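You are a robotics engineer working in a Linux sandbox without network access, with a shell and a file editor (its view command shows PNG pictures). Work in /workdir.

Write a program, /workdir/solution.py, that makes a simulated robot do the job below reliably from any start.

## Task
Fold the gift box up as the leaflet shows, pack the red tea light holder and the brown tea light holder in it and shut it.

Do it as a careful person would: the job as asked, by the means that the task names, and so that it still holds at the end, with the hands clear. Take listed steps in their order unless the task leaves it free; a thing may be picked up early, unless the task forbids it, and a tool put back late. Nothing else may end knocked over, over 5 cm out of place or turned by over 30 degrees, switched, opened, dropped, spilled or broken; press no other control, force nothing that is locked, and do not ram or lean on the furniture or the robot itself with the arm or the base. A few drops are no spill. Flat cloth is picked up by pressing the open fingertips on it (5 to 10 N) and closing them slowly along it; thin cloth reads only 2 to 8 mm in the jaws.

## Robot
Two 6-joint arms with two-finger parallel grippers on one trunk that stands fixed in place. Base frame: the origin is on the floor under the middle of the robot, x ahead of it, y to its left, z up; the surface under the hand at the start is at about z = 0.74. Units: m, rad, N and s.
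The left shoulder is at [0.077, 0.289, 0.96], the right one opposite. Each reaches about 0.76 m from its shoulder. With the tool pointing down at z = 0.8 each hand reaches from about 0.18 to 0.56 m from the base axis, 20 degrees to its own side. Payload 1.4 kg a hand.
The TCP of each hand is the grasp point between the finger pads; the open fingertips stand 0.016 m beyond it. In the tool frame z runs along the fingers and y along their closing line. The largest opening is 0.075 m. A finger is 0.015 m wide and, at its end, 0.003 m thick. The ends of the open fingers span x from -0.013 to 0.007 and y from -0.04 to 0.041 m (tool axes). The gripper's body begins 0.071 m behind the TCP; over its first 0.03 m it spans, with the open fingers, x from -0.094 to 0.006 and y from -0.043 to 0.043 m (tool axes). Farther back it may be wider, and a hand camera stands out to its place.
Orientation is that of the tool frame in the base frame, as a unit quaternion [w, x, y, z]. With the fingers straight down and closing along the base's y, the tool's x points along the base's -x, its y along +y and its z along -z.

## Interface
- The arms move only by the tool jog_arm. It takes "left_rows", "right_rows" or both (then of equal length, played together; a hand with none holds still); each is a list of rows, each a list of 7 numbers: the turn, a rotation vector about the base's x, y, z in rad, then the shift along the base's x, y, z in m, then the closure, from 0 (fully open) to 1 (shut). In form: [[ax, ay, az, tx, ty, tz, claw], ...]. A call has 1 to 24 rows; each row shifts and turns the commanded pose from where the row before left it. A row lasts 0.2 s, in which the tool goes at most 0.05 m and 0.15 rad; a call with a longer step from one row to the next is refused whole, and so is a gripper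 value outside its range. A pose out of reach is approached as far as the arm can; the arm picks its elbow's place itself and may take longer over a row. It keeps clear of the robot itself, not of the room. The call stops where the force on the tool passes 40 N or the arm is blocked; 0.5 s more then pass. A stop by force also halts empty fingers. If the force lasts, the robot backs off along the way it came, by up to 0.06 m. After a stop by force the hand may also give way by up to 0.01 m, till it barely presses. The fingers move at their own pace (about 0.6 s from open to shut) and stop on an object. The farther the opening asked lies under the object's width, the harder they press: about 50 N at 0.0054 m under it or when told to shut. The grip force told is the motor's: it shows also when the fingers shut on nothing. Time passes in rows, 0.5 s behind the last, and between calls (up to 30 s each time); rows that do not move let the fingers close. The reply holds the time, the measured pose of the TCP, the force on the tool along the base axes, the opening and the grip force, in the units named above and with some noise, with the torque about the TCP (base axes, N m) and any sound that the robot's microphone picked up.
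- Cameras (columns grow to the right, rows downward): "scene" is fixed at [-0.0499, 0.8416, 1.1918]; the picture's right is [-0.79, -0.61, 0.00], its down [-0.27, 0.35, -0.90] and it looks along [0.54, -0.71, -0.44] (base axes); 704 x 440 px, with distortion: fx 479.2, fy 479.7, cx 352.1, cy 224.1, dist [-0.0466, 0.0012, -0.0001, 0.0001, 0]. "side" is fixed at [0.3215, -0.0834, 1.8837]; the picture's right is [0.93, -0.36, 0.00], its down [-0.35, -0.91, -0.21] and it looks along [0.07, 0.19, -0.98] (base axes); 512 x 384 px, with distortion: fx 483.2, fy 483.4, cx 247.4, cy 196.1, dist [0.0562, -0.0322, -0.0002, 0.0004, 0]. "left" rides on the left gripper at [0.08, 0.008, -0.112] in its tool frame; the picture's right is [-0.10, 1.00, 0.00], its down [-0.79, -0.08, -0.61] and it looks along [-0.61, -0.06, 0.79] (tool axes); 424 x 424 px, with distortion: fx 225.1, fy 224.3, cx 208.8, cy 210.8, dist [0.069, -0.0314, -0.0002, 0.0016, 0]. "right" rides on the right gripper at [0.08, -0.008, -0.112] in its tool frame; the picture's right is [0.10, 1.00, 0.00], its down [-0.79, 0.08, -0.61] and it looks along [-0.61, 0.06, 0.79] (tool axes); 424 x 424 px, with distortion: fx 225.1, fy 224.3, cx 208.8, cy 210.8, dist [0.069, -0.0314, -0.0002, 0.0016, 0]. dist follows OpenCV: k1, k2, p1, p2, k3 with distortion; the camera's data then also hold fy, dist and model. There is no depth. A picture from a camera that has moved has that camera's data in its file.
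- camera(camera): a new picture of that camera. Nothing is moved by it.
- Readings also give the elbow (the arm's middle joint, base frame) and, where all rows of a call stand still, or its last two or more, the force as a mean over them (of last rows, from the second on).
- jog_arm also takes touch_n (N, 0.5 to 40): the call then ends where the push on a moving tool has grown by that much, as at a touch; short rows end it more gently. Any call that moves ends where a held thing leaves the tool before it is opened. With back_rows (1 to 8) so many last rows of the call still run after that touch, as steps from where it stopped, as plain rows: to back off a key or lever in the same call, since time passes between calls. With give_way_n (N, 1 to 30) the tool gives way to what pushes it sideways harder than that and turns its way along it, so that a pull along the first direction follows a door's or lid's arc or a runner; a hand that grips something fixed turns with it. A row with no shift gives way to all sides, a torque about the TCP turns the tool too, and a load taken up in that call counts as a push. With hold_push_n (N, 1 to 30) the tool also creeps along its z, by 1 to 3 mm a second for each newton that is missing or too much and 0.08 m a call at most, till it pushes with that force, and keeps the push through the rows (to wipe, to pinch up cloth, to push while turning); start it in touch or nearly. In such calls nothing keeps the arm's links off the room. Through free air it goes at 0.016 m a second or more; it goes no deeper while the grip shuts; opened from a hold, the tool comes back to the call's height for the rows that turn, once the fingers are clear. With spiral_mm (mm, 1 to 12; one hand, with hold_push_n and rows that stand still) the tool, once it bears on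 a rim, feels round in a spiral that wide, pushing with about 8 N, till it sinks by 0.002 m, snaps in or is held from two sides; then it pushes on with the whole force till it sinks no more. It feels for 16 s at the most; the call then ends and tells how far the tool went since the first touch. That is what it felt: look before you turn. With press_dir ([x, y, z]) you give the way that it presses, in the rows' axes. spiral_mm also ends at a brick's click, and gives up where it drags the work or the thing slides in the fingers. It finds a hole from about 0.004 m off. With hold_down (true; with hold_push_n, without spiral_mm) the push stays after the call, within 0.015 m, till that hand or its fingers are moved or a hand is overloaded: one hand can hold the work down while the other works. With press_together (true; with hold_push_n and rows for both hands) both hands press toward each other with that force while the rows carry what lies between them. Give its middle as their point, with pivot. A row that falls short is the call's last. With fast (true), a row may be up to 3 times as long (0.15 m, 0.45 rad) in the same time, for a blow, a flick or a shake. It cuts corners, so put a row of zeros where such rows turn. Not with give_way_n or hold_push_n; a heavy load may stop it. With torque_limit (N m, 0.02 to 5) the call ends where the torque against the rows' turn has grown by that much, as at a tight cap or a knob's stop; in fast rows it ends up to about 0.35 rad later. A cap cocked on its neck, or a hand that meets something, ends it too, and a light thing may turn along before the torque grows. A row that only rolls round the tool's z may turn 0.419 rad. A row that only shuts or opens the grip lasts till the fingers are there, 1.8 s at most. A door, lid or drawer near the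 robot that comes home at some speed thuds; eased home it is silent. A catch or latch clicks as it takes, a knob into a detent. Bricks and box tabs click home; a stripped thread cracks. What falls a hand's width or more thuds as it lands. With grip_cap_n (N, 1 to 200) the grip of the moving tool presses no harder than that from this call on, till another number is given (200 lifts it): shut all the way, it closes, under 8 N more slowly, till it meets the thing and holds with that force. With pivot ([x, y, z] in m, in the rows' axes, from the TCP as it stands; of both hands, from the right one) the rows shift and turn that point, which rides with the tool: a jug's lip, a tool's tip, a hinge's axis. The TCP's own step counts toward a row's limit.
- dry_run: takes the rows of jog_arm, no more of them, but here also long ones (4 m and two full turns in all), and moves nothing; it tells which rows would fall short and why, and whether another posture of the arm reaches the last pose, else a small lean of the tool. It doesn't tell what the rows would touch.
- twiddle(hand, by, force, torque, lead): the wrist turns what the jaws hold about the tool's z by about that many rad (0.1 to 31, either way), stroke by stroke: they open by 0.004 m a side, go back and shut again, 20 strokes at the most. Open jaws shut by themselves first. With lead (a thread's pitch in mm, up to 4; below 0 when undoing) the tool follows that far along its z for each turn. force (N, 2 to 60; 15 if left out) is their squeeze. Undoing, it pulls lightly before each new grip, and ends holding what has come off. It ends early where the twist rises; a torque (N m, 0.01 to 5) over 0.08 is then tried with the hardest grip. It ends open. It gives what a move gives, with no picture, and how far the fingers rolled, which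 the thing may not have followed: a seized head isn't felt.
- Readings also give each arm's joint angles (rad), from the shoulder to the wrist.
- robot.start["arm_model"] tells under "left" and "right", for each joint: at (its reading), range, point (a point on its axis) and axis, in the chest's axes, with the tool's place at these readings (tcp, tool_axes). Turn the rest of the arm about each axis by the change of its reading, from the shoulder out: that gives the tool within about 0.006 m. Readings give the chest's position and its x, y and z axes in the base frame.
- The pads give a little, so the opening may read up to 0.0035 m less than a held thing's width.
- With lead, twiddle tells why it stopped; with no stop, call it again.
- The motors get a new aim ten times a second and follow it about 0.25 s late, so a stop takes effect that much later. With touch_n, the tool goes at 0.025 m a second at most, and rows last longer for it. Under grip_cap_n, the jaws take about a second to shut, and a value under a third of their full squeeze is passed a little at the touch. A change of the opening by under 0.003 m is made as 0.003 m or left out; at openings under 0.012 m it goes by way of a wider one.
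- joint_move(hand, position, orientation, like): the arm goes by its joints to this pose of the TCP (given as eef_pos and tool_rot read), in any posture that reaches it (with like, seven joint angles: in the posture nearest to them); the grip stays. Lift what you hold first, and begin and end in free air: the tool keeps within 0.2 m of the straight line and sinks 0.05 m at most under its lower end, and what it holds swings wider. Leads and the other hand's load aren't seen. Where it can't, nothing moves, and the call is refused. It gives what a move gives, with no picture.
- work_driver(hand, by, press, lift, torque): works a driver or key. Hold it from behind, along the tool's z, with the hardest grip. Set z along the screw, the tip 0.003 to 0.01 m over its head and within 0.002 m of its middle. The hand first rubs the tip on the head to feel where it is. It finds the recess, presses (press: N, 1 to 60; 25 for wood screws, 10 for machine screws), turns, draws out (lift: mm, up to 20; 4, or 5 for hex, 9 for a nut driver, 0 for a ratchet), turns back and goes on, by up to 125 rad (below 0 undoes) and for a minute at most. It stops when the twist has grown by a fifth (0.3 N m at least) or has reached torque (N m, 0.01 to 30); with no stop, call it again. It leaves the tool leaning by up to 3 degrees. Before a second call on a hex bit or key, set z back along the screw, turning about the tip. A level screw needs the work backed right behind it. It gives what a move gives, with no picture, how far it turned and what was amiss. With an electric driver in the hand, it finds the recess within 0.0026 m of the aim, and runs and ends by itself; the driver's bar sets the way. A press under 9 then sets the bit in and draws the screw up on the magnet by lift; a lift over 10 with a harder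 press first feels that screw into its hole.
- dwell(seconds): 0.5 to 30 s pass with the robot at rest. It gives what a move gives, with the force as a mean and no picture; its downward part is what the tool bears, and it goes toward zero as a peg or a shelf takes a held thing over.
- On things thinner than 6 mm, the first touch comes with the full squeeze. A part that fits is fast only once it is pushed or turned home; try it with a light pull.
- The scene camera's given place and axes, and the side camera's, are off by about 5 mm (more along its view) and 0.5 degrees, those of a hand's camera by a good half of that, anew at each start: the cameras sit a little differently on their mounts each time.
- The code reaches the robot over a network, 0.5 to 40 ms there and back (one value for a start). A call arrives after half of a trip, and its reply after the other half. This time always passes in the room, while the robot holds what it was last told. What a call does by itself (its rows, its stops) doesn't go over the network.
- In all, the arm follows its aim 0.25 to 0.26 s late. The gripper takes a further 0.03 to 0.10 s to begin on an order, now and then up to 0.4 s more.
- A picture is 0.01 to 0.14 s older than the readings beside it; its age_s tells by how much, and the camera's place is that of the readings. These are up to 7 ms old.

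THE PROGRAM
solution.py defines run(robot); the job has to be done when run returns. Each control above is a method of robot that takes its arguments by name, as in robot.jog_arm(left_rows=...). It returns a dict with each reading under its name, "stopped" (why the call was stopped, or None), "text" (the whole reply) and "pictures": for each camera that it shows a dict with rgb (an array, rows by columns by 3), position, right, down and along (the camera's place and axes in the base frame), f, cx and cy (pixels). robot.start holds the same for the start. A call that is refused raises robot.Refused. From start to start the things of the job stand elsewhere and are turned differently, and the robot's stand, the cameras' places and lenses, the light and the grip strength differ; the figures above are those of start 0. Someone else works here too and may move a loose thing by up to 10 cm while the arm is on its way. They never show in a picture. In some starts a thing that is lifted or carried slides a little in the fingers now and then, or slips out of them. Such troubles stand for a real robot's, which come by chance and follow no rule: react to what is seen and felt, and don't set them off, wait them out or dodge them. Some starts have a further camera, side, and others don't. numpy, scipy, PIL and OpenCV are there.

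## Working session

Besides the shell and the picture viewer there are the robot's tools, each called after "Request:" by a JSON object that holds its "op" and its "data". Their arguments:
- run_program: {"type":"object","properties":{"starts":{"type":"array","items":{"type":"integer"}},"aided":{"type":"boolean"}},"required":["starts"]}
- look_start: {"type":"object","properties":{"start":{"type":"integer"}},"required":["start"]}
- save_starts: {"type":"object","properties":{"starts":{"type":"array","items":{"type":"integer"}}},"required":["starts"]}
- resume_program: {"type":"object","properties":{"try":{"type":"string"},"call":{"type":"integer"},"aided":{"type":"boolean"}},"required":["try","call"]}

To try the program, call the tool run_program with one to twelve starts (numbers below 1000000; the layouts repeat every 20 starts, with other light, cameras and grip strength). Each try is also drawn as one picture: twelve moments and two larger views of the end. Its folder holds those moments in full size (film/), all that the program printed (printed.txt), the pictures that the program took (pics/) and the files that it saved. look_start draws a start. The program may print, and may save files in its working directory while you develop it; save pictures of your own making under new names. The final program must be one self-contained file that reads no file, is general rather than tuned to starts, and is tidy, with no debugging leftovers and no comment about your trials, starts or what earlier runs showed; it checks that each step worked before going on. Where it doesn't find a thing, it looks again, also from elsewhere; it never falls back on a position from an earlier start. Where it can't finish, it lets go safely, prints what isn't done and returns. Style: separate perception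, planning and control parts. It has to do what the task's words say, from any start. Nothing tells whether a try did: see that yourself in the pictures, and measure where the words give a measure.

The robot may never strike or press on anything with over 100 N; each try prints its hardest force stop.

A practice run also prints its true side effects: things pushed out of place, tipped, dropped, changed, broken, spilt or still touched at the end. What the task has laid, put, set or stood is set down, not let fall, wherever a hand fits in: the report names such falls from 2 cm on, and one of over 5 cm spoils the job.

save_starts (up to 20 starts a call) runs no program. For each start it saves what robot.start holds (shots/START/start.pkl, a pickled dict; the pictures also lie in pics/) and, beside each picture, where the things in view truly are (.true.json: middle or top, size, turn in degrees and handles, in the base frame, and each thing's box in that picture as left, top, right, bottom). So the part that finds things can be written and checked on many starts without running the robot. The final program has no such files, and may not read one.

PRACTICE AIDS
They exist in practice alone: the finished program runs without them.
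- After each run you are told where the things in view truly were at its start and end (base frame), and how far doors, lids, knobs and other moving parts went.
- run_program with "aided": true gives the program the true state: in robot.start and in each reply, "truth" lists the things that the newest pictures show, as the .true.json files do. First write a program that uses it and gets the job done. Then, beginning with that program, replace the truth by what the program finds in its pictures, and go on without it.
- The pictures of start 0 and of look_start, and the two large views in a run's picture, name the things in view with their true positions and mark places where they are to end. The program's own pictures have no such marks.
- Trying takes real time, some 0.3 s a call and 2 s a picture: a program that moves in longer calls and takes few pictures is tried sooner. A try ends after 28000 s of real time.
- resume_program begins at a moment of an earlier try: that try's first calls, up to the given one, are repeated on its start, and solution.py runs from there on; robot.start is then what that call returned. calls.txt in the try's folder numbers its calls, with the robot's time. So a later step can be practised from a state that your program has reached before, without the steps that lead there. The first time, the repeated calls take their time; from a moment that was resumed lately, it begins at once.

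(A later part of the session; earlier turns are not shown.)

```bash
cd /workdir; cat src/10_geometry.py src/20_box.py
```

```text
"""Fold a mailer box from its flat blank, pack two tea light holders and shut it.

Lengths are in millimetres, forces in newtons and named angles in degrees; they are
converted at the robot's interface.  The file has four parts: models, perception,
planning and control, followed by the steps of the job.
"""
from dataclasses import dataclass, field
from itertools import product

import cv2
import numpy as np
from scipy.ndimage import map_coordinates
from scipy.optimize import brentq
from scipy.spatial import cKDTree
from scipy.spatial.transform import Rotation


class Unfinished(Exception):
    """A step could not be completed; the text says which."""


def note(*words):
    """Report progress."""
    print(*words)


# ======================================================================================
# Models: geometry, the arms and the box
# ======================================================================================

SIDES = ("left", "right")
TABLE = 740.0
X, Y, Z = np.eye(3)


def unit(v):
    return v / np.maximum(np.linalg.norm(v, axis=-1, keepdims=True), 1e-12)


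def dot(a, b):
    return (a * b).sum(-1)


def turn(axis, radians):
    """Rotation matrices about one unit axis, for any array of angles."""
    a = np.asarray(radians, float)[..., None, None]
    k = np.cross(np.eye(3), axis)
    return np.eye(3) + np.sin(a) * k + (1 - np.cos(a)) * (k @ k)


def spin(axis, degrees):
    return turn(axis, np.radians(degrees))


def rotation_vector(matrix):
    return Rotation.from_matrix(matrix).as_rotvec()


def rotate(matrix, v):
    return (matrix @ np.asarray(v, float)[..., None])[..., 0]


def frame(rotation=np.eye(3), origin=(0, 0, 0)):
    rotation, origin = np.asarray(rotation, float), np.asarray(origin, float)
    pose = np.zeros(np.broadcast_shapes(rotation.shape[:-2], origin.shape[:-1]) + (4, 4))
    pose[..., :3, :3], pose[..., :3, 3], pose[..., 3, 3] = rotation, origin, 1
    return pose


def pivot(rotation, point):
    """The motion that turns about a point."""
    return frame(rotation, point - rotate(rotation, point))


def inverse(pose):
    back = np.swapaxes(pose[..., :3, :3], -1, -2)
    return frame(back, -rotate(back, pose[..., :3, 3]))


def place(pose, point):
    """Points carried by poses, broadcast one to one."""
    return rotate(pose[..., :3, :3], point) + pose[..., :3, 3]


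def carry(pose, points):
    """A list of points carried by each of the poses."""
    return np.asarray(points, float) @ np.swapaxes(pose[..., :3, :3], -1, -2) + pose[..., None, :3, 3]


def polar(radius, degrees):
    a = np.radians(degrees)
    return np.array([radius * np.cos(a), radius * np.sin(a)])


# The hand in its tool frame.  The fingers' straight edge faces the camera (+x).
OPEN = 75.0
TIP_Z = 16.0
TIP_X = 5.4
# Spheres round the hand: x, y, z, radius, whether it rides on a finger; mirrored in y.
HAND_SPHERES = [(0, 1, 11, 5, 1), (-3, 2, 0, 8, 1), (4, 5, -15, 9, 1), (3, 7, -35, 13, 1), (-30, 10, -30, 11, 1), (5, 23, -54, 12, 1),
                (-45, 24, -57, 13, 1), (-90, 20, -61, 14, 1), (-3, 46, -92, 12, 0),
                (-91, 43, -84, 13, 0), (-46, 34, -111, 14, 0), (-42, 0, -158, 37, 0),
                (-46, 0, -170, 39, 0), (88, 0, -128, 22, 0), (23, 0, -130, 18, 0),
                (-99, 0, -114, 13, 0)]
WRIST_SPHERES = [(-71, 0, -7, 48), (-17, 0, -51, 50), (0, 0, -91, 57)]
FOREARM_SPHERES = [(14, 0, -64, 34), (-6, 0, -129, 43), (0, 0, -180, 45), (10, 0, -230, 45), (60, 0, -245, 45)]
UPPER_ARM_SPHERES = [(0, 0, -60, 46), (0, 0, -125, 44)]
_HAND = np.array(HAND_SPHERES + [(x, -y, z, r, f) for x, y, z, r, f in HAND_SPHERES if y], float)
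SPHERE_RADII = np.r_[_HAND[:, 3], [s[3] for s in WRIST_SPHERES + FOREARM_SPHERES + UPPER_ARM_SPHERES]]


def fingertip(finger, opening):
    """The inner tip corner of finger +1 or -1 (0: between the two) in the tool frame."""
    finger, opening = np.broadcast_arrays(finger, opening)
    return np.stack([np.full(opening.shape, TIP_X - 2), finger * opening / 2,
                     np.full(opening.shape, TIP_Z)], -1)


def hand_spheres(opening):
    spread = np.asarray(opening, float)[..., None, None] / 2
    return _HAND[:, :3] + spread * (np.sign(_HAND[:, 1]) * _HAND[:, 4])[:, None] * Y


class Arm:
    """Kinematics and springiness of one arm; all methods take arrays of poses or joints."""

    JOINTS = [0, 1, 3, 4, 5, 6]
    STIFFNESS = np.array([80e3, 80e3, 80e3, 10e3, 10e3, 10e3])
    FLEX = 0.08     # what the links give unread, as a share of what the motors give

    def __init__(self, model, chest):
        points = 1000 * np.array(model["point"])[self.JOINTS]
        axes = unit(np.array(model["axis"])[self.JOINTS])
        axes_of_tool = Rotation.from_matrix(np.array(model["tool_axes"]).T).as_matrix()
        tool = frame(axes_of_tool, 1000 * np.array(model["tcp"]))
        for j, angle in enumerate(np.array(model["at"])[self.JOINTS]):
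            back = pivot(turn(axes[j], -angle), points[j])
            points[j + 1:] = carry(back, points[j + 1:])
            axes[j + 1:] = axes[j + 1:] @ back[:3, :3].T
            tool = back @ tool
        shift = 1000 * np.array(chest)
        self.points, self.axes, self.tool = points + shift, axes, frame(origin=shift) @ tool
        self.limits = np.array(model["range"])[self.JOINTS]
        self.wrist = np.r_[self.points[5, 0], self.points[4, 1:]]

    def links(self, q):
        motions, motion = [], np.eye(4)
        for j in range(6):
            motion = motion @ pivot(turn(self.axes[j], q[..., j]), self.points[j])
            motions.append(motion)
        return np.stack(motions, -3)

    def pose(self, q):
        return self.links(q)[..., 5, :, :] @ self.tool

    def joint_lines(self, q):
        links = self.links(q)
        return rotate(links[..., :3, :3], self.axes), place(links, self.points)

    def solve(self, pose):
        """Joint angles in the elbow-up posture; NaN where the pose is out of reach."""
        points, axes = self.points, self.axes
        motion = pose @ inverse(self.tool)
        reach = place(motion, self.wrist) - points[0]
        azimuth = np.arctan2(reach[..., 1], reach[..., 0])
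        unswing = turn(Z, -azimuth)
        attitude = unswing @ motion[..., :3, :3]
        roll_axis = rotate(attitude, axes[5])
        bend = np.arccos(np.clip(roll_axis[..., 1] * axes[5, 1], -1, 1))
        bent = turn(axes[4], bend)
        v = rotate(bent, axes[5])
        pitch = np.arctan2(roll_axis[..., 0], roll_axis[..., 2]) - np.arctan2(v[..., 0], v[..., 2])
        pitched = turn(Y, pitch)
        rest = np.swapaxes(pitched @ bent, -1, -2) @ attitude
        roll = np.arctan2(rest[..., 0, 2], rest[..., 0, 0]) * axes[5, 1]
        end = rotate(unswing, reach) + points[0] - rotate(pitched, self.wrist - points[3]) - points[1]
        upper, fore = points[2] - points[1], points[3] - points[2]
        a, b = np.hypot(upper[0], upper[2]), np.hypot(fore[0], fore[2])
        cosine = (end[..., 0] ** 2 + end[..., 2] ** 2 - a * a - b * b) / (2 * a * b)
        fold = np.arccos(np.where(abs(cosine) < 0.985, cosine, np.nan))
        elbow = fold - np.arctan2(fore[0], fore[2])
        shoulder = np.arctan2(end[..., 0], end[..., 2]) - np.arctan2(b * np.sin(fold), a + b * np.cos(fold))
        wrist = (pitch - shoulder - elbow + np.pi) % (2 * np.pi) - np.pi
        return np.stack([azimuth * axes[0, 2], shoulder, elbow, wrist, bend, roll], -1)

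    def margin(self, q):
        """Radians left to the nearest joint limit or to the stretched elbow."""
        room = np.minimum(q - self.limits[:, 0], self.limits[:, 1] - q).min(-1)
        return np.nan_to_num(np.minimum(room, q[..., 2] - 0.5), nan=-1.0)

    def leverage(self, q, point):
        """Joint torques per newton exerted at a point: one row for each joint."""
        axes, points = self.joint_lines(q)
        return np.cross(axes, np.asarray(point)[..., None, :] - points)

    def lead(self, q, point, force):
        """How far the joints' aim has to run ahead for the hand to exert a force at a point."""
        return rotate(self.leverage(q, point), force) / self.STIFFNESS * (1 + self.FLEX)

    def spheres(self, q, opening):
        """Centres of the spheres that enclose the hand and the arm."""
        links = self.links(q)
        return np.concatenate([
            carry(links[..., 5, :, :] @ self.tool, hand_spheres(opening)),
            carry(links[..., 3, :, :], self.wrist + np.array(WRIST_SPHERES)[:, :3]),
            carry(links[..., 2, :, :], self.points[3] + np.array(FOREARM_SPHERES)[:, :3]),
            carry(links[..., 1, :, :], self.points[2] + np.array(UPPER_ARM_SPHERES)[:, :3])], -2)


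# The blank lies in its own frame: origin in the middle of the floor, half way through the
# card, the lid towards +y.  "near" parts lie towards -x, "far" parts towards +x.
HALF_CARD = 1.5


@dataclass
class Panel:
    parent: str
    hinge: tuple        # middle of the crease
    outward: tuple      # from the crease into the panel
    outline: list       # corners; the edge from the last to the first is the crease


def _mirrored(corners):
    return [(-x, y) for x, y in corners]


def _both_ways(corners):
    return corners + _mirrored(corners)[::-1]


def _panels():
    panels = {"floor": Panel(None, (0, 0), (1, 0), _both_ways([(86.5, -81.8), (86.5, 81.8)]))}
    for name, parent, y, way, corners in (
            ("front wall", "floor", -81.8, -1, [(86.5, -81.8), (87.6, -86), (87.6, -130)]),
            ("wall top", "front wall", -130, -1, [(84, -130), (83.7, -136.6)]),
            ("inner wall", "wall top", -136.6, -1,
             [(83.7, -136.6), (81, -182), (67, -182), (65, -185), (33, -185), (31, -182)]),
            ("back wall", "floor", 81.8, 1, [(86.5, 81.8), (86.5, 129.7)]),
            ("lid", "back wall", 129.7, 1, [(82.5, 129.7), (82.5, 282.2)]),
            ("flap", "lid", 282.2, 1, [(77.5, 282.2), (65.8, 321.5)])):
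        panels[name] = Panel(parent, (0, y), (0, way), _both_ways(corners))
    for end, way in (("near", -1), ("far", 1)):
        for name, parent, hinge, outward, corners in (
                ("side", "floor", (86.5, 0), (1, 0),
                 [(86.5, -78.3), (134.4, -78.3), (134.4, 78.3), (86.5, 78.3)]),
                ("front ear", end + " side", (111, -78.3), (0, -1),
                 [(89.8, -78.3), (89.8, -137.9), (122.4, -137.9), (132.5, -118), (132.5, -78.3)]),
                ("back ear", end + " side", (111, 78.3), (0, 1),
                 [(89.5, 78.3), (89.5, 133.4), (122.5, 133.4), (132.5, 113.4), (132.5, 78.3)]),
                ("wing", "lid", (82.5, 215), (1, 0),
                 [(82.5, 135.5), (91.7, 137.7), (103.2, 147.3), (113.3, 161.8), (122.2, 179.3),
                  (122.2, 259.6), (82.5, 275.5)])):
            panels[f"{end} {name}"] = Panel(parent, (way * hinge[0], hinge[1]),
                                            (way * outward[0], outward[1]),
                                            corners if way > 0 else _mirrored(corners))
    return panels


class Blank:
    """The panels of the box, hinged to one another, and points along their edges."""

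    SLOT = (29.5, 66.0, -75.0)

    def __init__(self):
        self.panels = _panels()
        self.names = list(self.panels)
        self.index = {name: i for i, name in enumerate(self.names)}
        self.parent = np.array([self.index.get(p.parent, 0) for p in self.panels.values()])
        self.origin = np.array([(*p.hinge, 0) for p in self.panels.values()], float)
        self.outward = np.array([(*p.outward, 0) for p in self.panels.values()], float)
        self.axis = np.cross(self.outward, Z)
        self.moved_by = np.zeros((len(self.names),) * 2, bool)
        for i in range(1, len(self.names)):
            self.moved_by[i] = self.moved_by[self.parent[i]]
            self.moved_by[i, i] = True
        self.corner = np.array([-140.0, -190.0])
        self.labels = np.full((1040, 560), -1, np.int16)
        for i, panel in enumerate(self.panels.values()):
            pixels = np.round((np.array(panel.outline) - self.corner) * 2).astype(np.int32)
            cv2.fillPoly(self.labels, [pixels], i)
        self._sample_edges()
        rows, columns = np.mgrid[3:1040:16, 3:560:16].reshape(2, -1)
        inside = self.labels[rows, columns] >= 0
        self.face_panel = self.labels[rows, columns][inside]
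        self.face_point = np.c_[np.c_[columns, rows][inside] / 2 + self.corner, np.zeros(inside.sum())]

    def _sample_edges(self, spacing=3.0):
        samples = []
        for i, panel in enumerate(self.panels.values()):
            corners = np.c_[panel.outline, np.zeros(len(panel.outline))]
            for k, (a, b) in enumerate(zip(corners, np.roll(corners, -1, 0))):
                length = np.linalg.norm(b - a)
                along, crease = (b - a) / length, k == len(corners) - 1 and i > 0
                out = np.cross(along, Z)
                out = -out if self.label_at(((a + b) / 2 + 1.2 * out)[:2]) == i else out
                for point in a + np.arange(2.5, length - 2, spacing)[:, None] * along:
                    if crease or (i > 0 and self.label_at((point + out)[:2]) < 0):
                        samples.append((i, crease, point, out))
        for x in np.arange(self.SLOT[0] + 3, self.SLOT[1] - 2, spacing):
            samples += [(0, True, np.array([way * x, self.SLOT[2], 0]), Y) for way in (-1, 1)]
        self.edge_panel, self.edge_crease, self.edge_point, self.edge_out = map(np.array, zip(*samples))

    def label_at(self, xy):
        cell = np.nan_to_num(np.round((xy - self.corner) * 2)).clip(0, (559, 1039)).astype(int)
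        return self.labels[cell[..., 1], cell[..., 0]]

    def fold(self, box, radians):
        """For each panel, the motion from the flat blank's frame to the base frame."""
        poses = [box]
        for i in range(1, len(self.names)):
            poses.append(poses[self.parent[i]] @ pivot(turn(self.axis[i], radians[i]), self.origin[i]))
        return np.array(poses)

    def crease_frame(self, poses, name):
        """Frame on a crease, fixed to the parent panel: x outward, y along the crease, z inward."""
        i = self.index[name]
        axes = np.c_[self.outward[i], -self.axis[i], Z]
        return poses[self.parent[i]] @ frame(axes, self.origin[i])

    def first_hit(self, poses, eye, targets):
        """The panel that each sight line meets first (-1: none), and the share of the way there."""
        back = inverse(poses)
        start = place(back, eye)[:, None]
        way = carry(back, targets) - start
        share = -start[..., 2] / np.where(abs(way[..., 2]) < 1e-9, 1e-9, way[..., 2])
        label = self.label_at(start[..., :2] + share[..., None] * way[..., :2])
        share = np.where((label == np.arange(len(poses))[:, None]) & (share > 0), share, np.inf)
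        return np.where(np.isfinite(share.min(0)), share.argmin(0), -1), share.min(0)


BLANK = Blank()
```

```bash
cd /workdir; cat src/30_tracker.py src/40_scene.py
```

```text
# ======================================================================================
# Perception
# ======================================================================================

class View:
    """One picture with its lens, and the filtered images that the searches use."""

    def __init__(self, picture):
        self.data = picture
        self.rgb = picture["rgb"].astype(np.float32)
        axes = np.array([picture["right"], picture["down"], picture["along"]]).T
        self.pose = frame(Rotation.from_matrix(axes).as_matrix(), 1000 * np.array(picture["position"]))
        self.usable = np.ones(self.rgb.shape[:2], np.uint8)
        soft = cv2.GaussianBlur(self.rgb, (0, 0), 0.8)
        self.warmth = (soft[..., 0] - soft[..., 2]) / (soft[..., 0] + soft[..., 2] + 120)
        self.light = np.log(soft[..., 0] + 12)

    def project(self, points):
        """Pixels of points given in the camera's frame."""
        p = self.data
        k1, k2, p1, p2, k3 = p["dist"]
        depth = np.maximum(points[..., 2], 1.0)
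        x, y = points[..., 0] / depth, points[..., 1] / depth
        r = np.minimum(x * x + y * y, 2.0)
        gain = 1 + r * (k1 + r * (k2 + r * k3))
        return np.stack([p["f"] * (x * gain + 2 * p1 * x * y + p2 * (r + 2 * x * x)) + p["cx"],
                         p["fy"] * (y * gain + p1 * (r + 2 * y * y) + 2 * p2 * x * y) + p["cy"]], -1)

    def pixels(self, points):
        """Pixels of points given in the base frame."""
        return self.project(place(inverse(self.pose), points))

    def rays(self, pixels):
        p = self.data
        lens = np.array([[p["f"], 0, p["cx"]], [0, p["fy"], p["cy"]], [0, 0, 1.0]])
        flat = cv2.undistortPoints(np.asarray(pixels, float).reshape(-1, 1, 2), lens, np.array(p["dist"], float))
        return np.c_[flat.reshape(-1, 2), np.ones(len(flat))]

    def on_plane(self, pixels, height):
        rays = self.rays(pixels) @ self.pose[:3, :3].T
        return self.pose[:3, 3] + rays * ((height - self.pose[2, 3]) / rays[:, 2:])

    def sample(self, image, pixels, order=1, outside=0):
        return map_coordinates(image, [pixels[..., 1], pixels[..., 0]], order=order, cval=outside)

    def hide(self, points, margin):
        """Mark the hull of some points, given in the camera's frame, as hidden."""
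        hull = cv2.convexHull(self.project(points).clip(-2000, 2000).astype(np.int32))
        cv2.fillConvexPoly(self.usable, hull, 0)
        cv2.polylines(self.usable, [hull], True, 0, 2 * margin)

    def hide_own_hand(self, mount, opening):
        into_camera = inverse(mount)
        for finger in (-1, 1):
            corners = [(7, 0, 16), (7, 3, 16), (-5, 0, 16), (7, 11, -20), (7, 33, -60), (7, 0, -60),
                       (-40, 0, -20), (-40, 11, -20), (-90, 0, -56), (-90, 30, -56)]
            self.hide(carry(into_camera, (corners + Y * opening / 2) * [1, finger, 1]), 5)
        body = [(x, y, z) for x in (8, -95) for y in (-50, 50) for z in (-61, -85)]
        self.hide(carry(into_camera, body), 5)
        self.usable[int(self.project(place(into_camera, (8, 0, -75)))[1]):] = 0

    def hide_spheres(self, centres, radii):
        for centre, radius in zip(carry(inverse(self.pose), centres), radii):
            if centre[2] > radius and np.hypot(*centre[:2]) < 1.6 * centre[2]:
                size = self.data["f"] * (radius + 8) * np.linalg.norm(centre) / centre[2] ** 2
                cv2.circle(self.usable, tuple(int(c) for c in self.project(centre)), int(size), 0, -1)


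def find_fingertips(view, mount):
    """Pixels of the two open fingers' tips, found where their dark outline ends."""
    grey, zoom, tips = cv2.GaussianBlur(view.rgb.max(2), (0, 0), 0.7), 4, []
    for finger in (-1, 1):
        tip, root = view.project(carry(inverse(mount), [(4, finger * 38.5, 16), (2, finger * 39.5, -5)]))
        along, (left, top) = unit(tip - root), (int(tip[0]) - 22, int(tip[1]) - 20)
        patch = cv2.resize(grey[top:top + 50, left:left + 44], None, fx=zoom, fy=zoom,
                           interpolation=cv2.INTER_CUBIC)
        level, dark = cv2.threshold(patch.astype(np.uint8), 0, 1, cv2.THRESH_BINARY_INV + cv2.THRESH_OTSU)
        level = min(level, (np.median(patch[dark > 0]) + np.percentile(patch[dark == 0], 20)) / 2)
        labels = cv2.connectedComponents((patch < level).astype(np.uint8))[1]
        if not labels[-1].any():
            return None
        rows, columns = np.nonzero(labels == np.bincount(labels[-1][labels[-1] > 0]).argmax())
        outline = (np.c_[columns, rows] + 0.5) / zoom - 0.5 + (left, top)
        reach = outline @ along
        end = outline[reach > reach.max() - 1.5].mean(0)
        tips.append(end + along * (reach.max() - end @ along))
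    return np.array(tips)


def mount_shift(view, mount):
    """How far the camera sits from its given place on the hand; None if the tips are unclear."""
    seen = find_fingertips(view, mount)
    if seen is None:
        return None
    tips, shift = np.array([(TIP_X, -38.5, TIP_Z), (TIP_X, 38.5, TIP_Z)]), np.zeros(3)

    def miss(s):
        return (view.project(carry(inverse(mount), tips - s)) - seen).ravel()

    for _ in range(4):
        slope = np.array([miss(shift + step) - miss(shift) for step in np.eye(3)]).T
        shift -= np.linalg.solve(slope.T @ slope + 0.02 * np.eye(3), slope.T @ miss(shift) + 0.02 * shift)
    return shift if abs(miss(shift)).max() < 1.2 and abs(shift).max() < 7 else None


class Edges:
    """The edges of the box that one view should show, and how each of them should look."""

    OUTLINE, DARK_BAND, SHADE_STEP, FLAT_CREASE, THIN_WALL = range(5)
    TRUST = np.array([1.0, 0.6, 0.4, 0.3, 0.5])

    def __init__(self, view, poses, chosen=slice(None)):
        panel, crease = BLANK.edge_panel[chosen], BLANK.edge_crease[chosen]
        eye, axes = view.pose[:3, 3], poses[panel, :3, :3]
        middle, out = place(poses[panel], BLANK.edge_point[chosen]), rotate(axes, BLANK.edge_out[chosen])
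        normal, other = axes[..., 2], poses[BLANK.parent[panel], :3, 2]
        sight, along = unit(middle - eye), np.cross(normal, out)
        across = unit(np.cross(along, sight))
        across *= np.where(dot(across, out) < 0, -1, 1)[:, None]
        hits, shares = BLANK.first_hit(poses, eye, np.r_[middle, middle - 3 * across, middle + 4 * across])
        (_, inner, outer), share = hits.reshape(3, -1), shares[:len(panel)]
        distance = np.linalg.norm(middle - eye, axis=1)
        facing = -np.sign(dot(normal, sight))[:, None]
        flat = dot(normal, other) > 0.96
        cut_shown = (dot(out, sight) < 0) & (abs(dot(normal, across)) > 0.3)
        level_with = (dot(normal, poses[outer, :3, 2]) > 0.98) & (abs(shares[-len(panel):] - 1) * distance < 8)
        kind = np.select([(inner < 0) & (outer < 0), (inner < 0) | (outer < 0), panel == 0, crease & flat,
                          crease, cut_shown | level_with],
                         [self.THIN_WALL, self.OUTLINE, self.DARK_BAND, self.FLAT_CREASE,
                          self.SHADE_STEP, self.DARK_BAND], self.SHADE_STEP)
        across *= np.where(inner < 0, -1, 1)[:, None]
        bisector = (normal + other) / np.maximum(1 + dot(normal, other), 0.7)[:, None]
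        offset = np.select(
            [c[:, None] for c in (kind == self.THIN_WALL, crease & (kind == self.OUTLINE),
                                  crease & (dot(bisector, sight) < 0), crease,
                                  level_with & (kind == self.DARK_BAND), kind == self.DARK_BAND)],
            [0 * out, across, bisector, -unit(bisector), out + facing * normal, 0 * out], facing * normal)
        points = middle + HALF_CARD * offset
        local = place(inverse(view.pose), points)
        pixel = view.project(local)
        tangent = unit(view.pixels(points + along) - pixel)
        step = view.pixels(points + across) - pixel
        direction = tangent[:, ::-1] * (1, -1)
        direction *= np.sign(dot(direction, step))[:, None]
        scale = dot(direction, step)
        shown = ((np.minimum(share, 2) - 1) * distance > -3.5) & (local[:, 2] > 30) & (scale > 0.3)
        shown &= (abs(dot(along, sight)) < 0.95) & (view.sample(view.usable, pixel, 0) > 0)
        self.view, self.panel, self.kind = view, panel[shown], kind[shown]
        self.flat_point = place(inverse(poses)[panel], points)[shown]
        self.pixel, self.direction, self.scale = pixel[shown], direction[shown], scale[shown]

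    def strength(self, reach):
        """Offsets across each edge, and how strongly the picture shows that edge at each (1: just seen)."""
        offsets = np.arange(-reach - 5, reach + 5.1, 0.5)
        line = self.pixel[:, None] + self.direction[:, None] * offsets[:, None]
        tangent = self.direction[:, None, ::-1] * (1, -1)
        warmth, light = (np.mean([self.view.sample(image, line + k * tangent, 1, np.nan) for k in (-1.5, 0, 1.5)], 0)
                         for image in (self.view.warmth, self.view.light))
        count = len(offsets) - 20

        def at(profile, pixels):
            return profile[:, 10 + 2 * pixels:10 + 2 * pixels + count]

        def valley(profile, width):
            return np.minimum(at(profile, -width), at(profile, width)) - at(profile, 0)

        wide = (self.scale > 1.2)[:, None]
        looks = [(at(warmth, -1) - at(warmth, 1)) / 0.03,
                 np.where(wide, valley(light, 5), valley(light, 3)) / 0.07,
                 abs(at(light, -1) - at(light, 1)) / 0.05,
                 valley(light, 5) / 0.02,
                 np.where(wide, valley(-warmth, 5), valley(-warmth, 3)) / 0.025]
        strength = np.nan_to_num(np.choose(self.kind[:, None], looks))
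        return offsets[10:-10], strength * self.view.sample(self.view.usable, line[:, 10:-10], 0)

    def match(self, reach):
        """Which edges were found within reach, and at which pixels."""
        offsets, strength = self.strength(reach + 0.5)
        before, here, after = strength[:, :-2], strength[:, 1:-1], strength[:, 2:]
        peak = (here > 1) & (here >= before) & (here >= after) & (before > 0) & (after > 0)
        merit = np.where(peak, np.minimum(here, 4) * (1 - 0.5 * abs(offsets[1:-1]) / reach), 0)
        rows, best = np.arange(len(merit)), merit.argmax(1)
        a, b, c = before[rows, best], here[rows, best], after[rows, best]
        offset = offsets[1:-1][best] + 0.25 * np.clip((a - c) / np.minimum(a - 2 * b + c, -1e-9), -1, 1)
        return merit.max(1, initial=0) > 0, self.pixel + self.direction * offset[:, None]

    def support(self):
        """For each edge, how well the picture bears it out where it stands: from below 0 to 1."""
        return self.TRUST[self.kind] * (np.clip(self.strength(1.0)[1].max(1, initial=0) / 2.5, 0, 1) - 0.3)


class Tracker:
    """Keeps the box's pose, its fold angles and the arms' reading errors in one estimate.

    The state holds x, y and yaw of the box, an angle for each panel, six joint offsets for
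    each arm and, for the hand that looked last, a small shift and turn that the offsets
    leave unexplained.
    """

    ANGLES = slice(3, 3 + len(BLANK.names))
    OFFSETS = {"left": slice(18, 24), "right": slice(24, 30)}
    SLACK = slice(30, 36)
    SLACK_SPREAD = np.r_[[0.008] * 3, [2.0] * 3]
    PIXEL_NOISE = 2.5
    GOOD_FIT = 0.5

    def __init__(self, arms):
        self.arms = arms
        self.state = np.zeros(36)
        self.covariance = np.diag(np.r_[100, 100, 1, [0.002] * 15, [0.04] * 12, self.SLACK_SPREAD] ** 2)
        self.correction = {side: np.eye(4) for side in SIDES}

    @property
    def box(self):
        return self._box(self.state)

    @staticmethod
    def _box(state):
        return frame(turn(Z, state[2]), (state[0], state[1], TABLE + HALF_CARD))

    def panel_poses(self, state=None):
        state = self.state if state is None else state
        return BLANK.fold(self._box(state), state[self.ANGLES])

    def angle(self, name):
        return np.degrees(self.state[3 + BLANK.index[name]])

    def doubt(self, name):
        i = 3 + BLANK.index[name]
        return np.degrees(np.sqrt(self.covariance[i, i]))

    def _restart(self, indices, values, spreads):
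        self.state[indices] = values
        self.covariance[indices, :] = self.covariance[:, indices] = 0
        self.covariance[indices, indices] = np.square(spreads)

    def expect_angle(self, name, degrees, spread):
        self._restart([3 + BLANK.index[name]], np.radians(degrees), np.radians(spread))

    def expect_box(self, pose, millimetres, degrees):
        self._restart([0, 1, 2], (*pose[:2, 3], np.arctan2(pose[1, 0], pose[0, 0])),
                      (millimetres, millimetres, np.radians(degrees)))

    def loosen(self, millimetres, degrees, names=(), spread=0.0):
        """Allow for the box having shifted, and the named panels having turned."""
        indices = [0, 1, 2] + [3 + BLANK.index[name] for name in names]
        self.covariance[indices, indices] += np.r_[millimetres, millimetres,
                                                   np.radians([degrees] + [spread] * len(names))] ** 2

    def hand_pose(self, side, reading):
        """Where a hand truly is at these joint readings."""
        return self.correction[side] @ self.arms[side].pose(reading + self.state[self.OFFSETS[side]])

    def joints_for(self, side, pose):
        """The true joint angles and the readings at which a hand stands at this pose."""
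        q = self.arms[side].solve(inverse(self.correction[side]) @ pose)
        return q, q - self.state[self.OFFSETS[side]]

    def _hand(self, state, side, reading):
        pose = self.arms[side].pose(reading + state[self.OFFSETS[side]])
        slack = state[self.SLACK]
        return frame(Rotation.from_rotvec(slack[:3]).as_matrix() @ pose[:3, :3], pose[:3, 3] + slack[3:])

    def _linearise(self, state, edges, targets, side, reading, mount):
        """Misses of the matched edges in pixels, and their slopes along the state."""
        view, poses, hand = edges.view, self.panel_poses(state), self._hand(state, side, reading)
        view.pose = hand @ mount
        points = place(poses[edges.panel], edges.flat_point)
        pixel = view.pixels(points)
        pull = np.stack([dot(view.pixels(points + step) - pixel, edges.direction) for step in np.eye(3)], 1)
        moment = np.cross(points, pull)

        def turning(axes, through):
            return moment @ axes.T - pull @ np.cross(axes, through).T

        slopes = np.zeros((len(points), len(state)))
        slopes[:, :2], slopes[:, 2:3] = pull[:, :2], turning(Z[None], poses[0, :3, 3])
        slopes[:, self.ANGLES] = BLANK.moved_by[edges.panel] * turning(
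            rotate(poses[:, :3, :3], BLANK.axis), place(poses, BLANK.origin))
        slopes[:, self.OFFSETS[side]] = -turning(*self.arms[side].joint_lines(reading + state[self.OFFSETS[side]]))
        slopes[:, self.SLACK] = -np.c_[turning(np.eye(3), hand[:3, 3]), pull]
        return dot(pixel - targets, edges.direction), slopes

    def _settle(self, state, reaches, view, side, reading, mount, prior, trust=None):
        information = prior
        for reach in reaches:
            view.pose = self._hand(state, side, reading) @ mount
            edges = Edges(view, self.panel_poses(state))
            found, targets = edges.match(reach)
            weight = found * edges.TRUST[edges.kind] / self.PIXEL_NOISE ** 2
            if reach > 8:
                weight *= np.where(edges.kind == edges.OUTLINE, 1, 0.1)
            if trust is not None:
                weight *= trust[edges.panel]
            for _ in range(4):
                miss, slopes = self._linearise(state, edges, targets, side, reading, mount)
                weighted = slopes.T * weight / (1 + (miss / max(0.7, reach / 4)) ** 2)
                information = prior + weighted @ slopes
                state = state - np.linalg.solve(information, weighted @ miss + prior @ (state - self.state))
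        view.pose = self._hand(state, side, reading) @ mount
        return state, information

    def _scan(self, state, view, i):
        """The angle of panel i that the picture bears out best."""
        expected, spread = self.state[3 + i], np.sqrt(self.covariance[3 + i, 3 + i])
        trials = expected + np.arange(-2.5 * spread, 2.5 * spread, np.radians(1.5))
        trial, merits = state.copy(), []
        for trial[3 + i] in trials:
            edges = Edges(view, self.panel_poses(trial), BLANK.moved_by[BLANK.edge_panel, i])
            merits.append(edges.support().sum() - 0.7 * ((trial[3 + i] - expected) / spread) ** 2)
        return trials[np.argmax(merits)]

    def _fit(self, reaches, view, *rest):
        """One attempt from the present estimate: its quality, state and information."""
        vague = [i for i, name in enumerate(BLANK.names) if self.doubt(name) > 4]
        steady = 1 - 0.95 * BLANK.moved_by[:, vague].any(1)
        state, _ = self._settle(self.state.copy(), reaches, view, *rest, steady)
        for i in vague:
            state[3 + i] = self._scan(state, view, i)
        state, information = self._settle(state, (5, 3, 2.5), view, *rest)
        edges = Edges(view, self.panel_poses(state))
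        outline = edges.match(2.0)[0][edges.kind == edges.OUTLINE]
        return outline.sum() / (len(outline) + 10), state, information

    def observe(self, view, side, reading, mount):
        """Fit the estimate to a hand camera's view.

        Returns the share of the outline that is found where the fit puts it; a poor fit is
        not taken over.
        """
        self._restart(np.arange(30, 36), 0, self.SLACK_SPREAD)
        prior, fits = np.linalg.inv(self.covariance), []
        for reaches in ((10, 6), (28, 20, 12, 7)):
            fits.append(self._fit(reaches, view, side, reading, mount, prior))
            if fits[-1][0] > 0.8:
                break
        quality, state, information = max(fits, key=lambda fit: fit[0])
        hand = self._hand(state, side, reading)
        view.pose = hand @ mount
        if quality > self.GOOD_FIT:
            self.state, self.covariance = state, np.linalg.inv(information)
            self.correction[side] = hand @ inverse(self.arms[side].pose(reading + state[self.OFFSETS[side]]))
        return quality


class Room:
    """What stands on the table round the box."""

    def __init__(self, front, back):
        self.front, self.back = front, back

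    def clearance(self, points):
        return (self.back - points[..., 0]) * 0.93 + (points[..., 2] - TABLE) * 0.37
```

```bash
cd /workdir; cat src/50_planning.py
```

```text
# ======================================================================================
# Planning
# ======================================================================================

@dataclass
class Aim:
    """A pose of a hand, its opening, and the force that it exerts at a point of the tool."""

    pose: np.ndarray
    opening: float
    force: np.ndarray = field(default_factory=lambda: np.zeros(3))
    point: np.ndarray = field(default_factory=lambda: fingertip(0, 0.0))

    def moved(self, motion):
        return Aim(motion @ self.pose, self.opening, rotate(motion[:3, :3], self.force), self.point)

    def raised(self, height):
        return Aim(frame(origin=Z * height) @ self.pose, self.opening, point=self.point)


def attitude(flip, roll=0.0, pitch=0.0):
    """Fingers down and closing along x, finger `flip` towards +x.

    Roll lifts that finger by turning about y; pitch leans the hand about its closing line.
    """
    return spin(-Y, roll) @ np.c_[flip * Y, flip * X, -Z] @ spin(Y, pitch)


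def tip_aim(site, at, rotation, opening, finger=0, force=(0, 0, 0), squeeze=0.0):
    """The aim that puts a fingertip at a point; point, rotation and force are in the site's frame."""
    point = fingertip(finger, opening)
    point[0] = 4.0 if rotation[2, 0] < 0.05 else -3.0
    local = Aim(frame(rotation, at - rotate(rotation, point)), max(opening - squeeze, 0.0),
                np.array(force, float), point)
    return local.moved(site)


def leaning(leans, yaws=8, ways=8):
    """Attitudes with the fingers down, turned and leant every way, each with its lean."""
    return [(spin(rotate(spin(Z, way), X), lean) @ spin(Z, yaw) @ attitude(1), lean)
            for lean in leans for way in np.arange(ways if lean else 1) * 360 / ways
            for yaw in np.arange(yaws) * 360 / yaws]


def body_clearance(centres):
    """Clearance from the robot's own base plate, as its guard reckons it."""
    beyond = np.stack([centres[..., 0] - 168, np.maximum(784 - centres[..., 2], centres[..., 2] - 877)], -1)
    distance = np.linalg.norm(np.maximum(beyond, 0), axis=-1) + np.minimum(beyond.max(-1), 0)
    return (distance - SPHERE_RADII).min(-1) + 16


def arm_clearance(centres, others):
    """Clearance between two arms, as the robot's guard reckons it."""
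    distance = np.linalg.norm(centres[..., :, None, :] - others[..., None, :, :], axis=-1)
    return (distance - SPHERE_RADII[:, None] - SPHERE_RADII).min((-1, -2)) + 16


def other(side):
    return SIDES[side == "left"]


@dataclass
class Option:
    """One way of doing a step: the choices made, its key aims, and how it is rated."""

    choice: object
    aims: list
    cost: float = 0.0
    room: float = 1.0


@dataclass
class Plan:
    """Which hand works in which way, how the other one helps, and the merit of that."""

    merit: float = -np.inf
    side: str = None
    work: Option = None
    help: Option = None


class Planner:
    """Rates aims by how much room the arm has there: 1 is ample, 0 just touches a limit."""

    def __init__(self, tracker, room):
        self.tracker, self.room = tracker, room

    def joints(self, side, aims, motions=np.eye(4)):
        """True and commanded joint angles for the aims, carried along by each of the motions."""
        motions = motions[..., None, :, :]
        poses = motions @ np.array([aim.pose for aim in aims])
        forces = rotate(motions[..., :3, :3], [aim.force for aim in aims])
        true, reading = self.tracker.joints_for(side, poses)
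        return true, reading + self.tracker.arms[side].lead(true, place(poses, [aim.point for aim in aims]), forces)

    def room_at(self, side, true, commanded, openings):
        arm = self.tracker.arms[side]
        room = (np.minimum(arm.margin(commanded), arm.margin(true)) - 0.03) / 0.12
        fit = room > 0
        openings = np.broadcast_to(openings, room.shape)[fit]
        guard = body_clearance(arm.spheres(commanded[fit], openings)) / 20
        things = (self.room.clearance(arm.spheres(true[fit], openings)) - SPHERE_RADII).min(-1) / 15
        room[fit] = np.minimum(room[fit], np.minimum(guard, things))
        return np.minimum(room, 1.0)

    def card(self, touched=(), poses=None):
        """A search tree of points on the raised panels, but for the named ones."""
        poses = self.tracker.panel_poses() if poses is None else poses
        points = place(poses[BLANK.face_panel], BLANK.face_point)
        kept = ~np.isin(BLANK.face_panel, [BLANK.index[name] for name in touched]) & (points[:, 2] > TABLE + 8)
        return cKDTree(np.r_[points[kept], np.zeros((1, 3))])

    @staticmethod
    def card_room(card, poses, openings):
        """Room between the hand and the table or the card."""
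        centres = carry(poses, hand_spheres(openings))
        radii = SPHERE_RADII[:centres.shape[-2]]
        room = np.minimum((centres[..., 2] - radii - TABLE)[..., radii > 10].min(-1),
                          (card.query(centres, distance_upper_bound=60)[0] - radii).min(-1))
        return (room + 2) / 8

    def rate_card_room(self, options, touched=(), poses=None):
        """Limit the options' room to what the card leaves, and drop those that are left with none."""
        card = self.card(touched, poses)
        for option in options:
            option.room = min(option.room, self.card_room(card, np.array([aim.pose for aim in option.aims]),
                                                          [aim.opening for aim in option.aims]).min())
        return [option for option in options if option.room > 0.15]

    def merits(self, side, options, motions=np.eye(4)):
        """For each motion of the box and each option, the least room along its aims less its cost."""
        aims = [aim for option in options for aim in option.aims]
        room = self.room_at(side, *self.joints(side, aims, motions), [aim.opening for aim in aims])
        starts = np.cumsum([0] + [len(option.aims) for option in options[:-1]])
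        room = np.minimum(np.minimum.reduceat(room, starts, -1), [option.room for option in options])
        return np.where(room > 0.15, room - [option.cost for option in options], -np.inf)

    def _swept(self, side, option, motion):
        """The arm's spheres at an option's aims, both as they truly are and as they are commanded."""
        openings = [aim.opening for aim in option.aims]
        return np.array([self.tracker.arms[side].spheres(q, openings) for q in self.joints(side, option.aims, motion)])

    def choose(self, works, helps=None, motion=np.eye(4), sides=SIDES):
        """The best plan for the box as it stands, or as it would stand after a motion."""
        best = Plan()
        for side in sides if works and helps != [] else ():
            merits = self.merits(side, works, motion)
            if helps is None:
                best = max(best, Plan(merits.max(), side, works[merits.argmax()]), key=lambda plan: plan.merit)
                continue
            help_merits = self.merits(other(side), helps, motion)
            ranked = [k for k in np.argsort(-help_merits)[:120] if help_merits[k] > best.merit]
            helpers = np.array([self._swept(other(side), helps[k], motion) for k in ranked])
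            for i in np.argsort(-merits)[:25] if ranked else ():
                if merits[i] <= best.merit:
                    break
                worker = self._swept(side, works[i], motion)
                apart = arm_clearance(worker[:, :, None], helpers[:, :, None]).min((1, 2, 3))
                together = np.minimum(merits[i], help_merits[ranked]) - np.maximum(1 - apart / 50, 0)
                together[apart < 15] = -np.inf
                if together.max() > best.merit:
                    best = Plan(together.max(), side, works[i], helps[ranked[together.argmax()]])
        return best

    def route(self, side, reading, aim, opening, others):
        """Aims that lead through free air from the present joint readings to the aim, and their room.

        The straight way in joint space is compared with many that pass through two via points.
        """
        arm, card = self.tracker.arms[side], self.card()
        ends = np.array([self.tracker.hand_pose(side, reading), aim.pose])
        goal = self.tracker.joints_for(side, aim.pose)[1]
        chance = np.random.default_rng(0)
        shifts = chance.normal(size=(160, 2, 3)) * (50, 50, 40) * chance.random((160, 1, 1)) * 1.6
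        shifts[..., 2] = abs(shifts[..., 2])
        shifts[:5] = np.arange(5)[:, None, None] * 25 * Z
        vias = self.tracker.joints_for(side, frame(origin=shifts) @ ends)[1]
        vias = vias[~np.isnan(vias).any((1, 2))]
        if not len(vias):
            return [], -np.inf
        paths = np.concatenate([np.linspace(reading, vias[:, 0], 5)[1:], np.linspace(vias[:, 0], vias[:, 1], 21)[1:],
                                np.linspace(vias[:, 1], goal, 5)[1:]]).swapaxes(0, 1)
        poses = self.tracker.hand_pose(side, paths)
        spheres = arm.spheres(paths, opening)
        apart = cKDTree(others).query(spheres, k=6)
        room = np.min([self.room_at(side, paths + self.tracker.state[Tracker.OFFSETS[side]], paths, opening),
                       self.card_room(card, frame(origin=-10 * Z) @ poses, opening),
                       ((apart[0] - np.tile(SPHERE_RADII, 2)[apart[1]]).min(-1) - SPHERE_RADII + 8).min(-1) / 25], 0)
        room = np.minimum(room + np.maximum(1 - room[:, -1:], 0) * (np.arange(28) > 23), 1).min(1)
        best = np.argmax(room - np.linalg.norm(np.diff(poses[..., :3, 3], axis=1), axis=-1).sum(1) / 1000)
        kept = paths[best, [3, *range(5, 24, 2), 27]]
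        kept = kept[np.r_[abs(np.diff(kept, axis=0)).max(1) > 1e-3, True]]
        return [Aim(pose, aim.opening) for pose in self.tracker.hand_pose(side, kept)], room[best]


@dataclass
class Stroke:
    """One hand folds a panel: the inner finger pins its parent down while the outer one swings it up.

    Points are in the crease's frame.  The hand rolls about the inner fingertip, which stands
    `inset` inside the crease.  A low panel is dragged up by friction on its edge; a steep one
    is pushed over by closing the jaws.
    """

    length: float
    lead: float     # of the length, a strip next to the crease that turns half as far
    flip: int
    pitch: float
    along: float
    roll: float

    PRESS = 20.0
    STEEP = 35.0

    def inset(self, angle):
        return min(67 - polar(self.length, angle)[0], 46.0)

    def gap(self, inset, roll, angle):
        """The opening at which the outer finger holds the panel at this angle, and the lever it has."""
        radii = np.linspace(0, self.length - self.lead, 97)
        face = np.outer(radii, polar(1, angle)) + polar(self.lead, angle / 2) + polar(HALF_CARD, angle - 90)
        face += (inset, -HALF_CARD)
        across = np.where(face @ polar(1, roll + 90) >= -3.0 * (angle < 90), face @ polar(1, roll), -np.inf)
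        return across.max(), radii[across.argmax()]

    def first_roll(self, start):
        return -3.0 if start < 8 else 0.0

    def course(self, inset, start, goal):
        """Pairs of the hand's roll and the panel's angle, from its start towards a goal."""
        first = self.first_roll(start)
        if start > self.STEEP:
            angles = np.linspace(start, goal, 2 + int((goal - start) / 8))[1:]
            rolls = np.minimum(np.maximum(angles - 82, np.minimum((angles - start) / 3, 8)), self.roll)
            return [(roll, angle) for roll, angle in zip(rolls, angles) if self.gap(inset, roll, angle)[0] > 12]
        rolls = np.linspace(first, self.roll - 6 * (start < 8), 9)[1:]
        height = (polar(self.length, start) + (inset, -HALF_CARD)) @ polar(1, first + 90)
        lifts = height - np.array([inset, -HALF_CARD]) @ polar(1, rolls + 90)
        return list(zip(rolls, np.minimum(rolls + np.degrees(np.arcsin(np.minimum(lifts / self.length, 1))), goal)))

    def aim(self, site, inset, roll, opening, press=0.0, push=0.0, squeeze=0.0):
        return tip_aim(site, (-inset, self.along, HALF_CARD), attitude(self.flip, roll, self.pitch),
                       opening, -self.flip, (-push, 0, -press), squeeze)

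    def key_aims(self, site):
        first = self.inset(0)
        return [self.aim(site, first, -3, OPEN).raised(55), self.aim(site, first, -3, OPEN, self.PRESS, 3),
                self.aim(site, first, self.roll, 55, self.PRESS, 3), self.aim(site, 45, self.roll, 60, self.PRESS, 3),
                self.aim(site, 45, self.roll, 25, self.PRESS, 3)]


# For each kind of panel: its length, its leading strip, and the best places along it for each flip.
STROKES = {"side": (47.9, 0, (0, -25, 25, -50, 50)), "wing": (39.7, 0, (0, -15, 15)),
           "flap": (39.3, 0, (0, -30, 30)), "wall top": (52.0, 6.6, (20, 10)), "front wall": (53.5, 0, (20, 10))}


def moving_with(name):
    return [n for n, moved in zip(BLANK.names, BLANK.moved_by[:, BLANK.index[name]]) if moved]


def stroke_options(planner, name):
    length, lead, places = next(value for key, value in STROKES.items() if name.endswith(key))
    site = BLANK.crease_frame(planner.tracker.panel_poses(), name)
    options = []
    for flip, pitch, along, roll in product((1, -1), (0, -12, 12, -24, 24), places, (38, 32)):
        stroke = Stroke(length, lead, flip, pitch, along * flip, roll)
        cost = abs(pitch) / 100 + abs(along - places[0]) / 400 + (38 - roll) / 30
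        options.append(Option(stroke, stroke.key_aims(site), cost))
    return planner.rate_card_room(options, moving_with(name) + ["near front ear", "far front ear"])


def pin_options(planner, spots, force):
    """Ways for shut fingers to pin the blank down at one of some spots, each given with its cost."""
    options = []
    for (x, y, cost), (rotation, lean) in product(spots, leaning((0, 20, 38), 4, 6)):
        aim = tip_aim(planner.tracker.box, (x, y, HALF_CARD), rotation, 0.0, force=(0, 0, -force))
        options.append(Option(None, [aim.raised(60), aim], cost + lean / 200))
    return planner.rate_card_room(options)


@dataclass
class Twist:
    """The jaws take an upright ear by its top edge and turn it round its crease, up to `limit`."""

    name: str
    flip: int
    pitch: float
    limit: float

    DEPTH = 14.0
    HALF_HEIGHT = 21.5

    def aim(self, poses, angle, opening):
        site = BLANK.crease_frame(poses, self.name)
        up, along = Y * np.sign(site[2, 1]), self.flip * rotate(spin(-Y, angle), X)
        rotation = np.c_[along, np.cross(-up, along), -up] @ spin(Y, self.pitch)
        tip = along * self.flip * (34 + 6 * self.flip) + up * (self.HALF_HEIGHT - self.DEPTH)
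        return Aim(frame(rotation, tip - rotate(rotation, Z * TIP_Z)), opening, point=Z * TIP_Z).moved(site)


def twist_options(planner, name, goal):
    poses, start, options = planner.tracker.panel_poses(), planner.tracker.angle(name), []
    limits = [goal] + [limit for limit in (105, 75) if start + 60 < limit < goal]
    for flip, pitch, limit in product((1, -1), (0, -12, 12, -24, 24), limits):
        twist = Twist(name, flip, pitch, limit)
        first = twist.aim(poses, start, 30)
        aims = [first.raised(45), first] + [twist.aim(poses, a, 0) for a in np.linspace(start, limit, 4)[1:]]
        options.append(Option(twist, aims, abs(pitch) / 100 + 0.2 * (limit < goal) + 0.1 * (limit < 100 < goal)))
    return planner.rate_card_room(options, [name, BLANK.panels[name].parent])


@dataclass
class RollOver:
    """The outer finger stands the front wall up, the inner one folds the inner wall down, and both squeeze.

    Points are in the frame of the front wall's crease.
    """

    flip: int
    pitch: float
    along: float
    roll: float

    def aim(self, site, tip, roll, opening, force=(0, 0)):
        """The aim that has the outer fingertip at a point."""
        return tip_aim(site, (tip[0], self.along, tip[1]), attitude(self.flip, roll, self.pitch), opening,
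                       self.flip, (force[0], 0, force[1]))

    def raising(self, site, angle, push=0.0, back_off=0.0):
        up = polar(1, self.roll + 90)
        if angle < self.roll + 90:
            tip = polar(53.5, angle + 3) - 14 * up
        else:
            tip = polar(39.5, angle) + polar(HALF_CARD, angle - 90)
        return self.aim(site, np.maximum(tip + (back_off, 0), (0, 2)), self.roll, OPEN, polar(push, angle + 90))

    def folding(self, site):
        steps = ((40, self.roll, 48, -8, 0), (39, -27, 45, -5, -5), (33, -13, 41, -3, -8), (28, -3, 37, -2, -8),
                 (24, 0, 30, -2, -6), (20, 0, 20, -1, -4), (18, 0, 10, 0, -2))
        return [self.aim(site, (HALF_CARD, height), roll, opening, force) for height, roll, opening, *force in steps]


def roll_over_options(planner):
    site = BLANK.crease_frame(planner.tracker.panel_poses(), "front wall")
    start, options = planner.tracker.angle("front wall"), []
    for flip, pitch, along, roll in product((1, -1), (0, -12, 12, -24, 24), (20, 0, 40), (-42, -36)):
        fold = RollOver(flip, pitch, along * flip, roll)
        first = fold.raising(site, start, back_off=10)
        aims = [first.raised(70), first, fold.raising(site, 90, 8), *fold.folding(site)[2::2]]
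        options.append(Option(fold, aims, abs(pitch) / 100 + abs(along - 20) / 400 + (roll + 42) / 40))
    return planner.rate_card_room(options, moving_with("front wall") + ["near front ear", "far front ear"])
```

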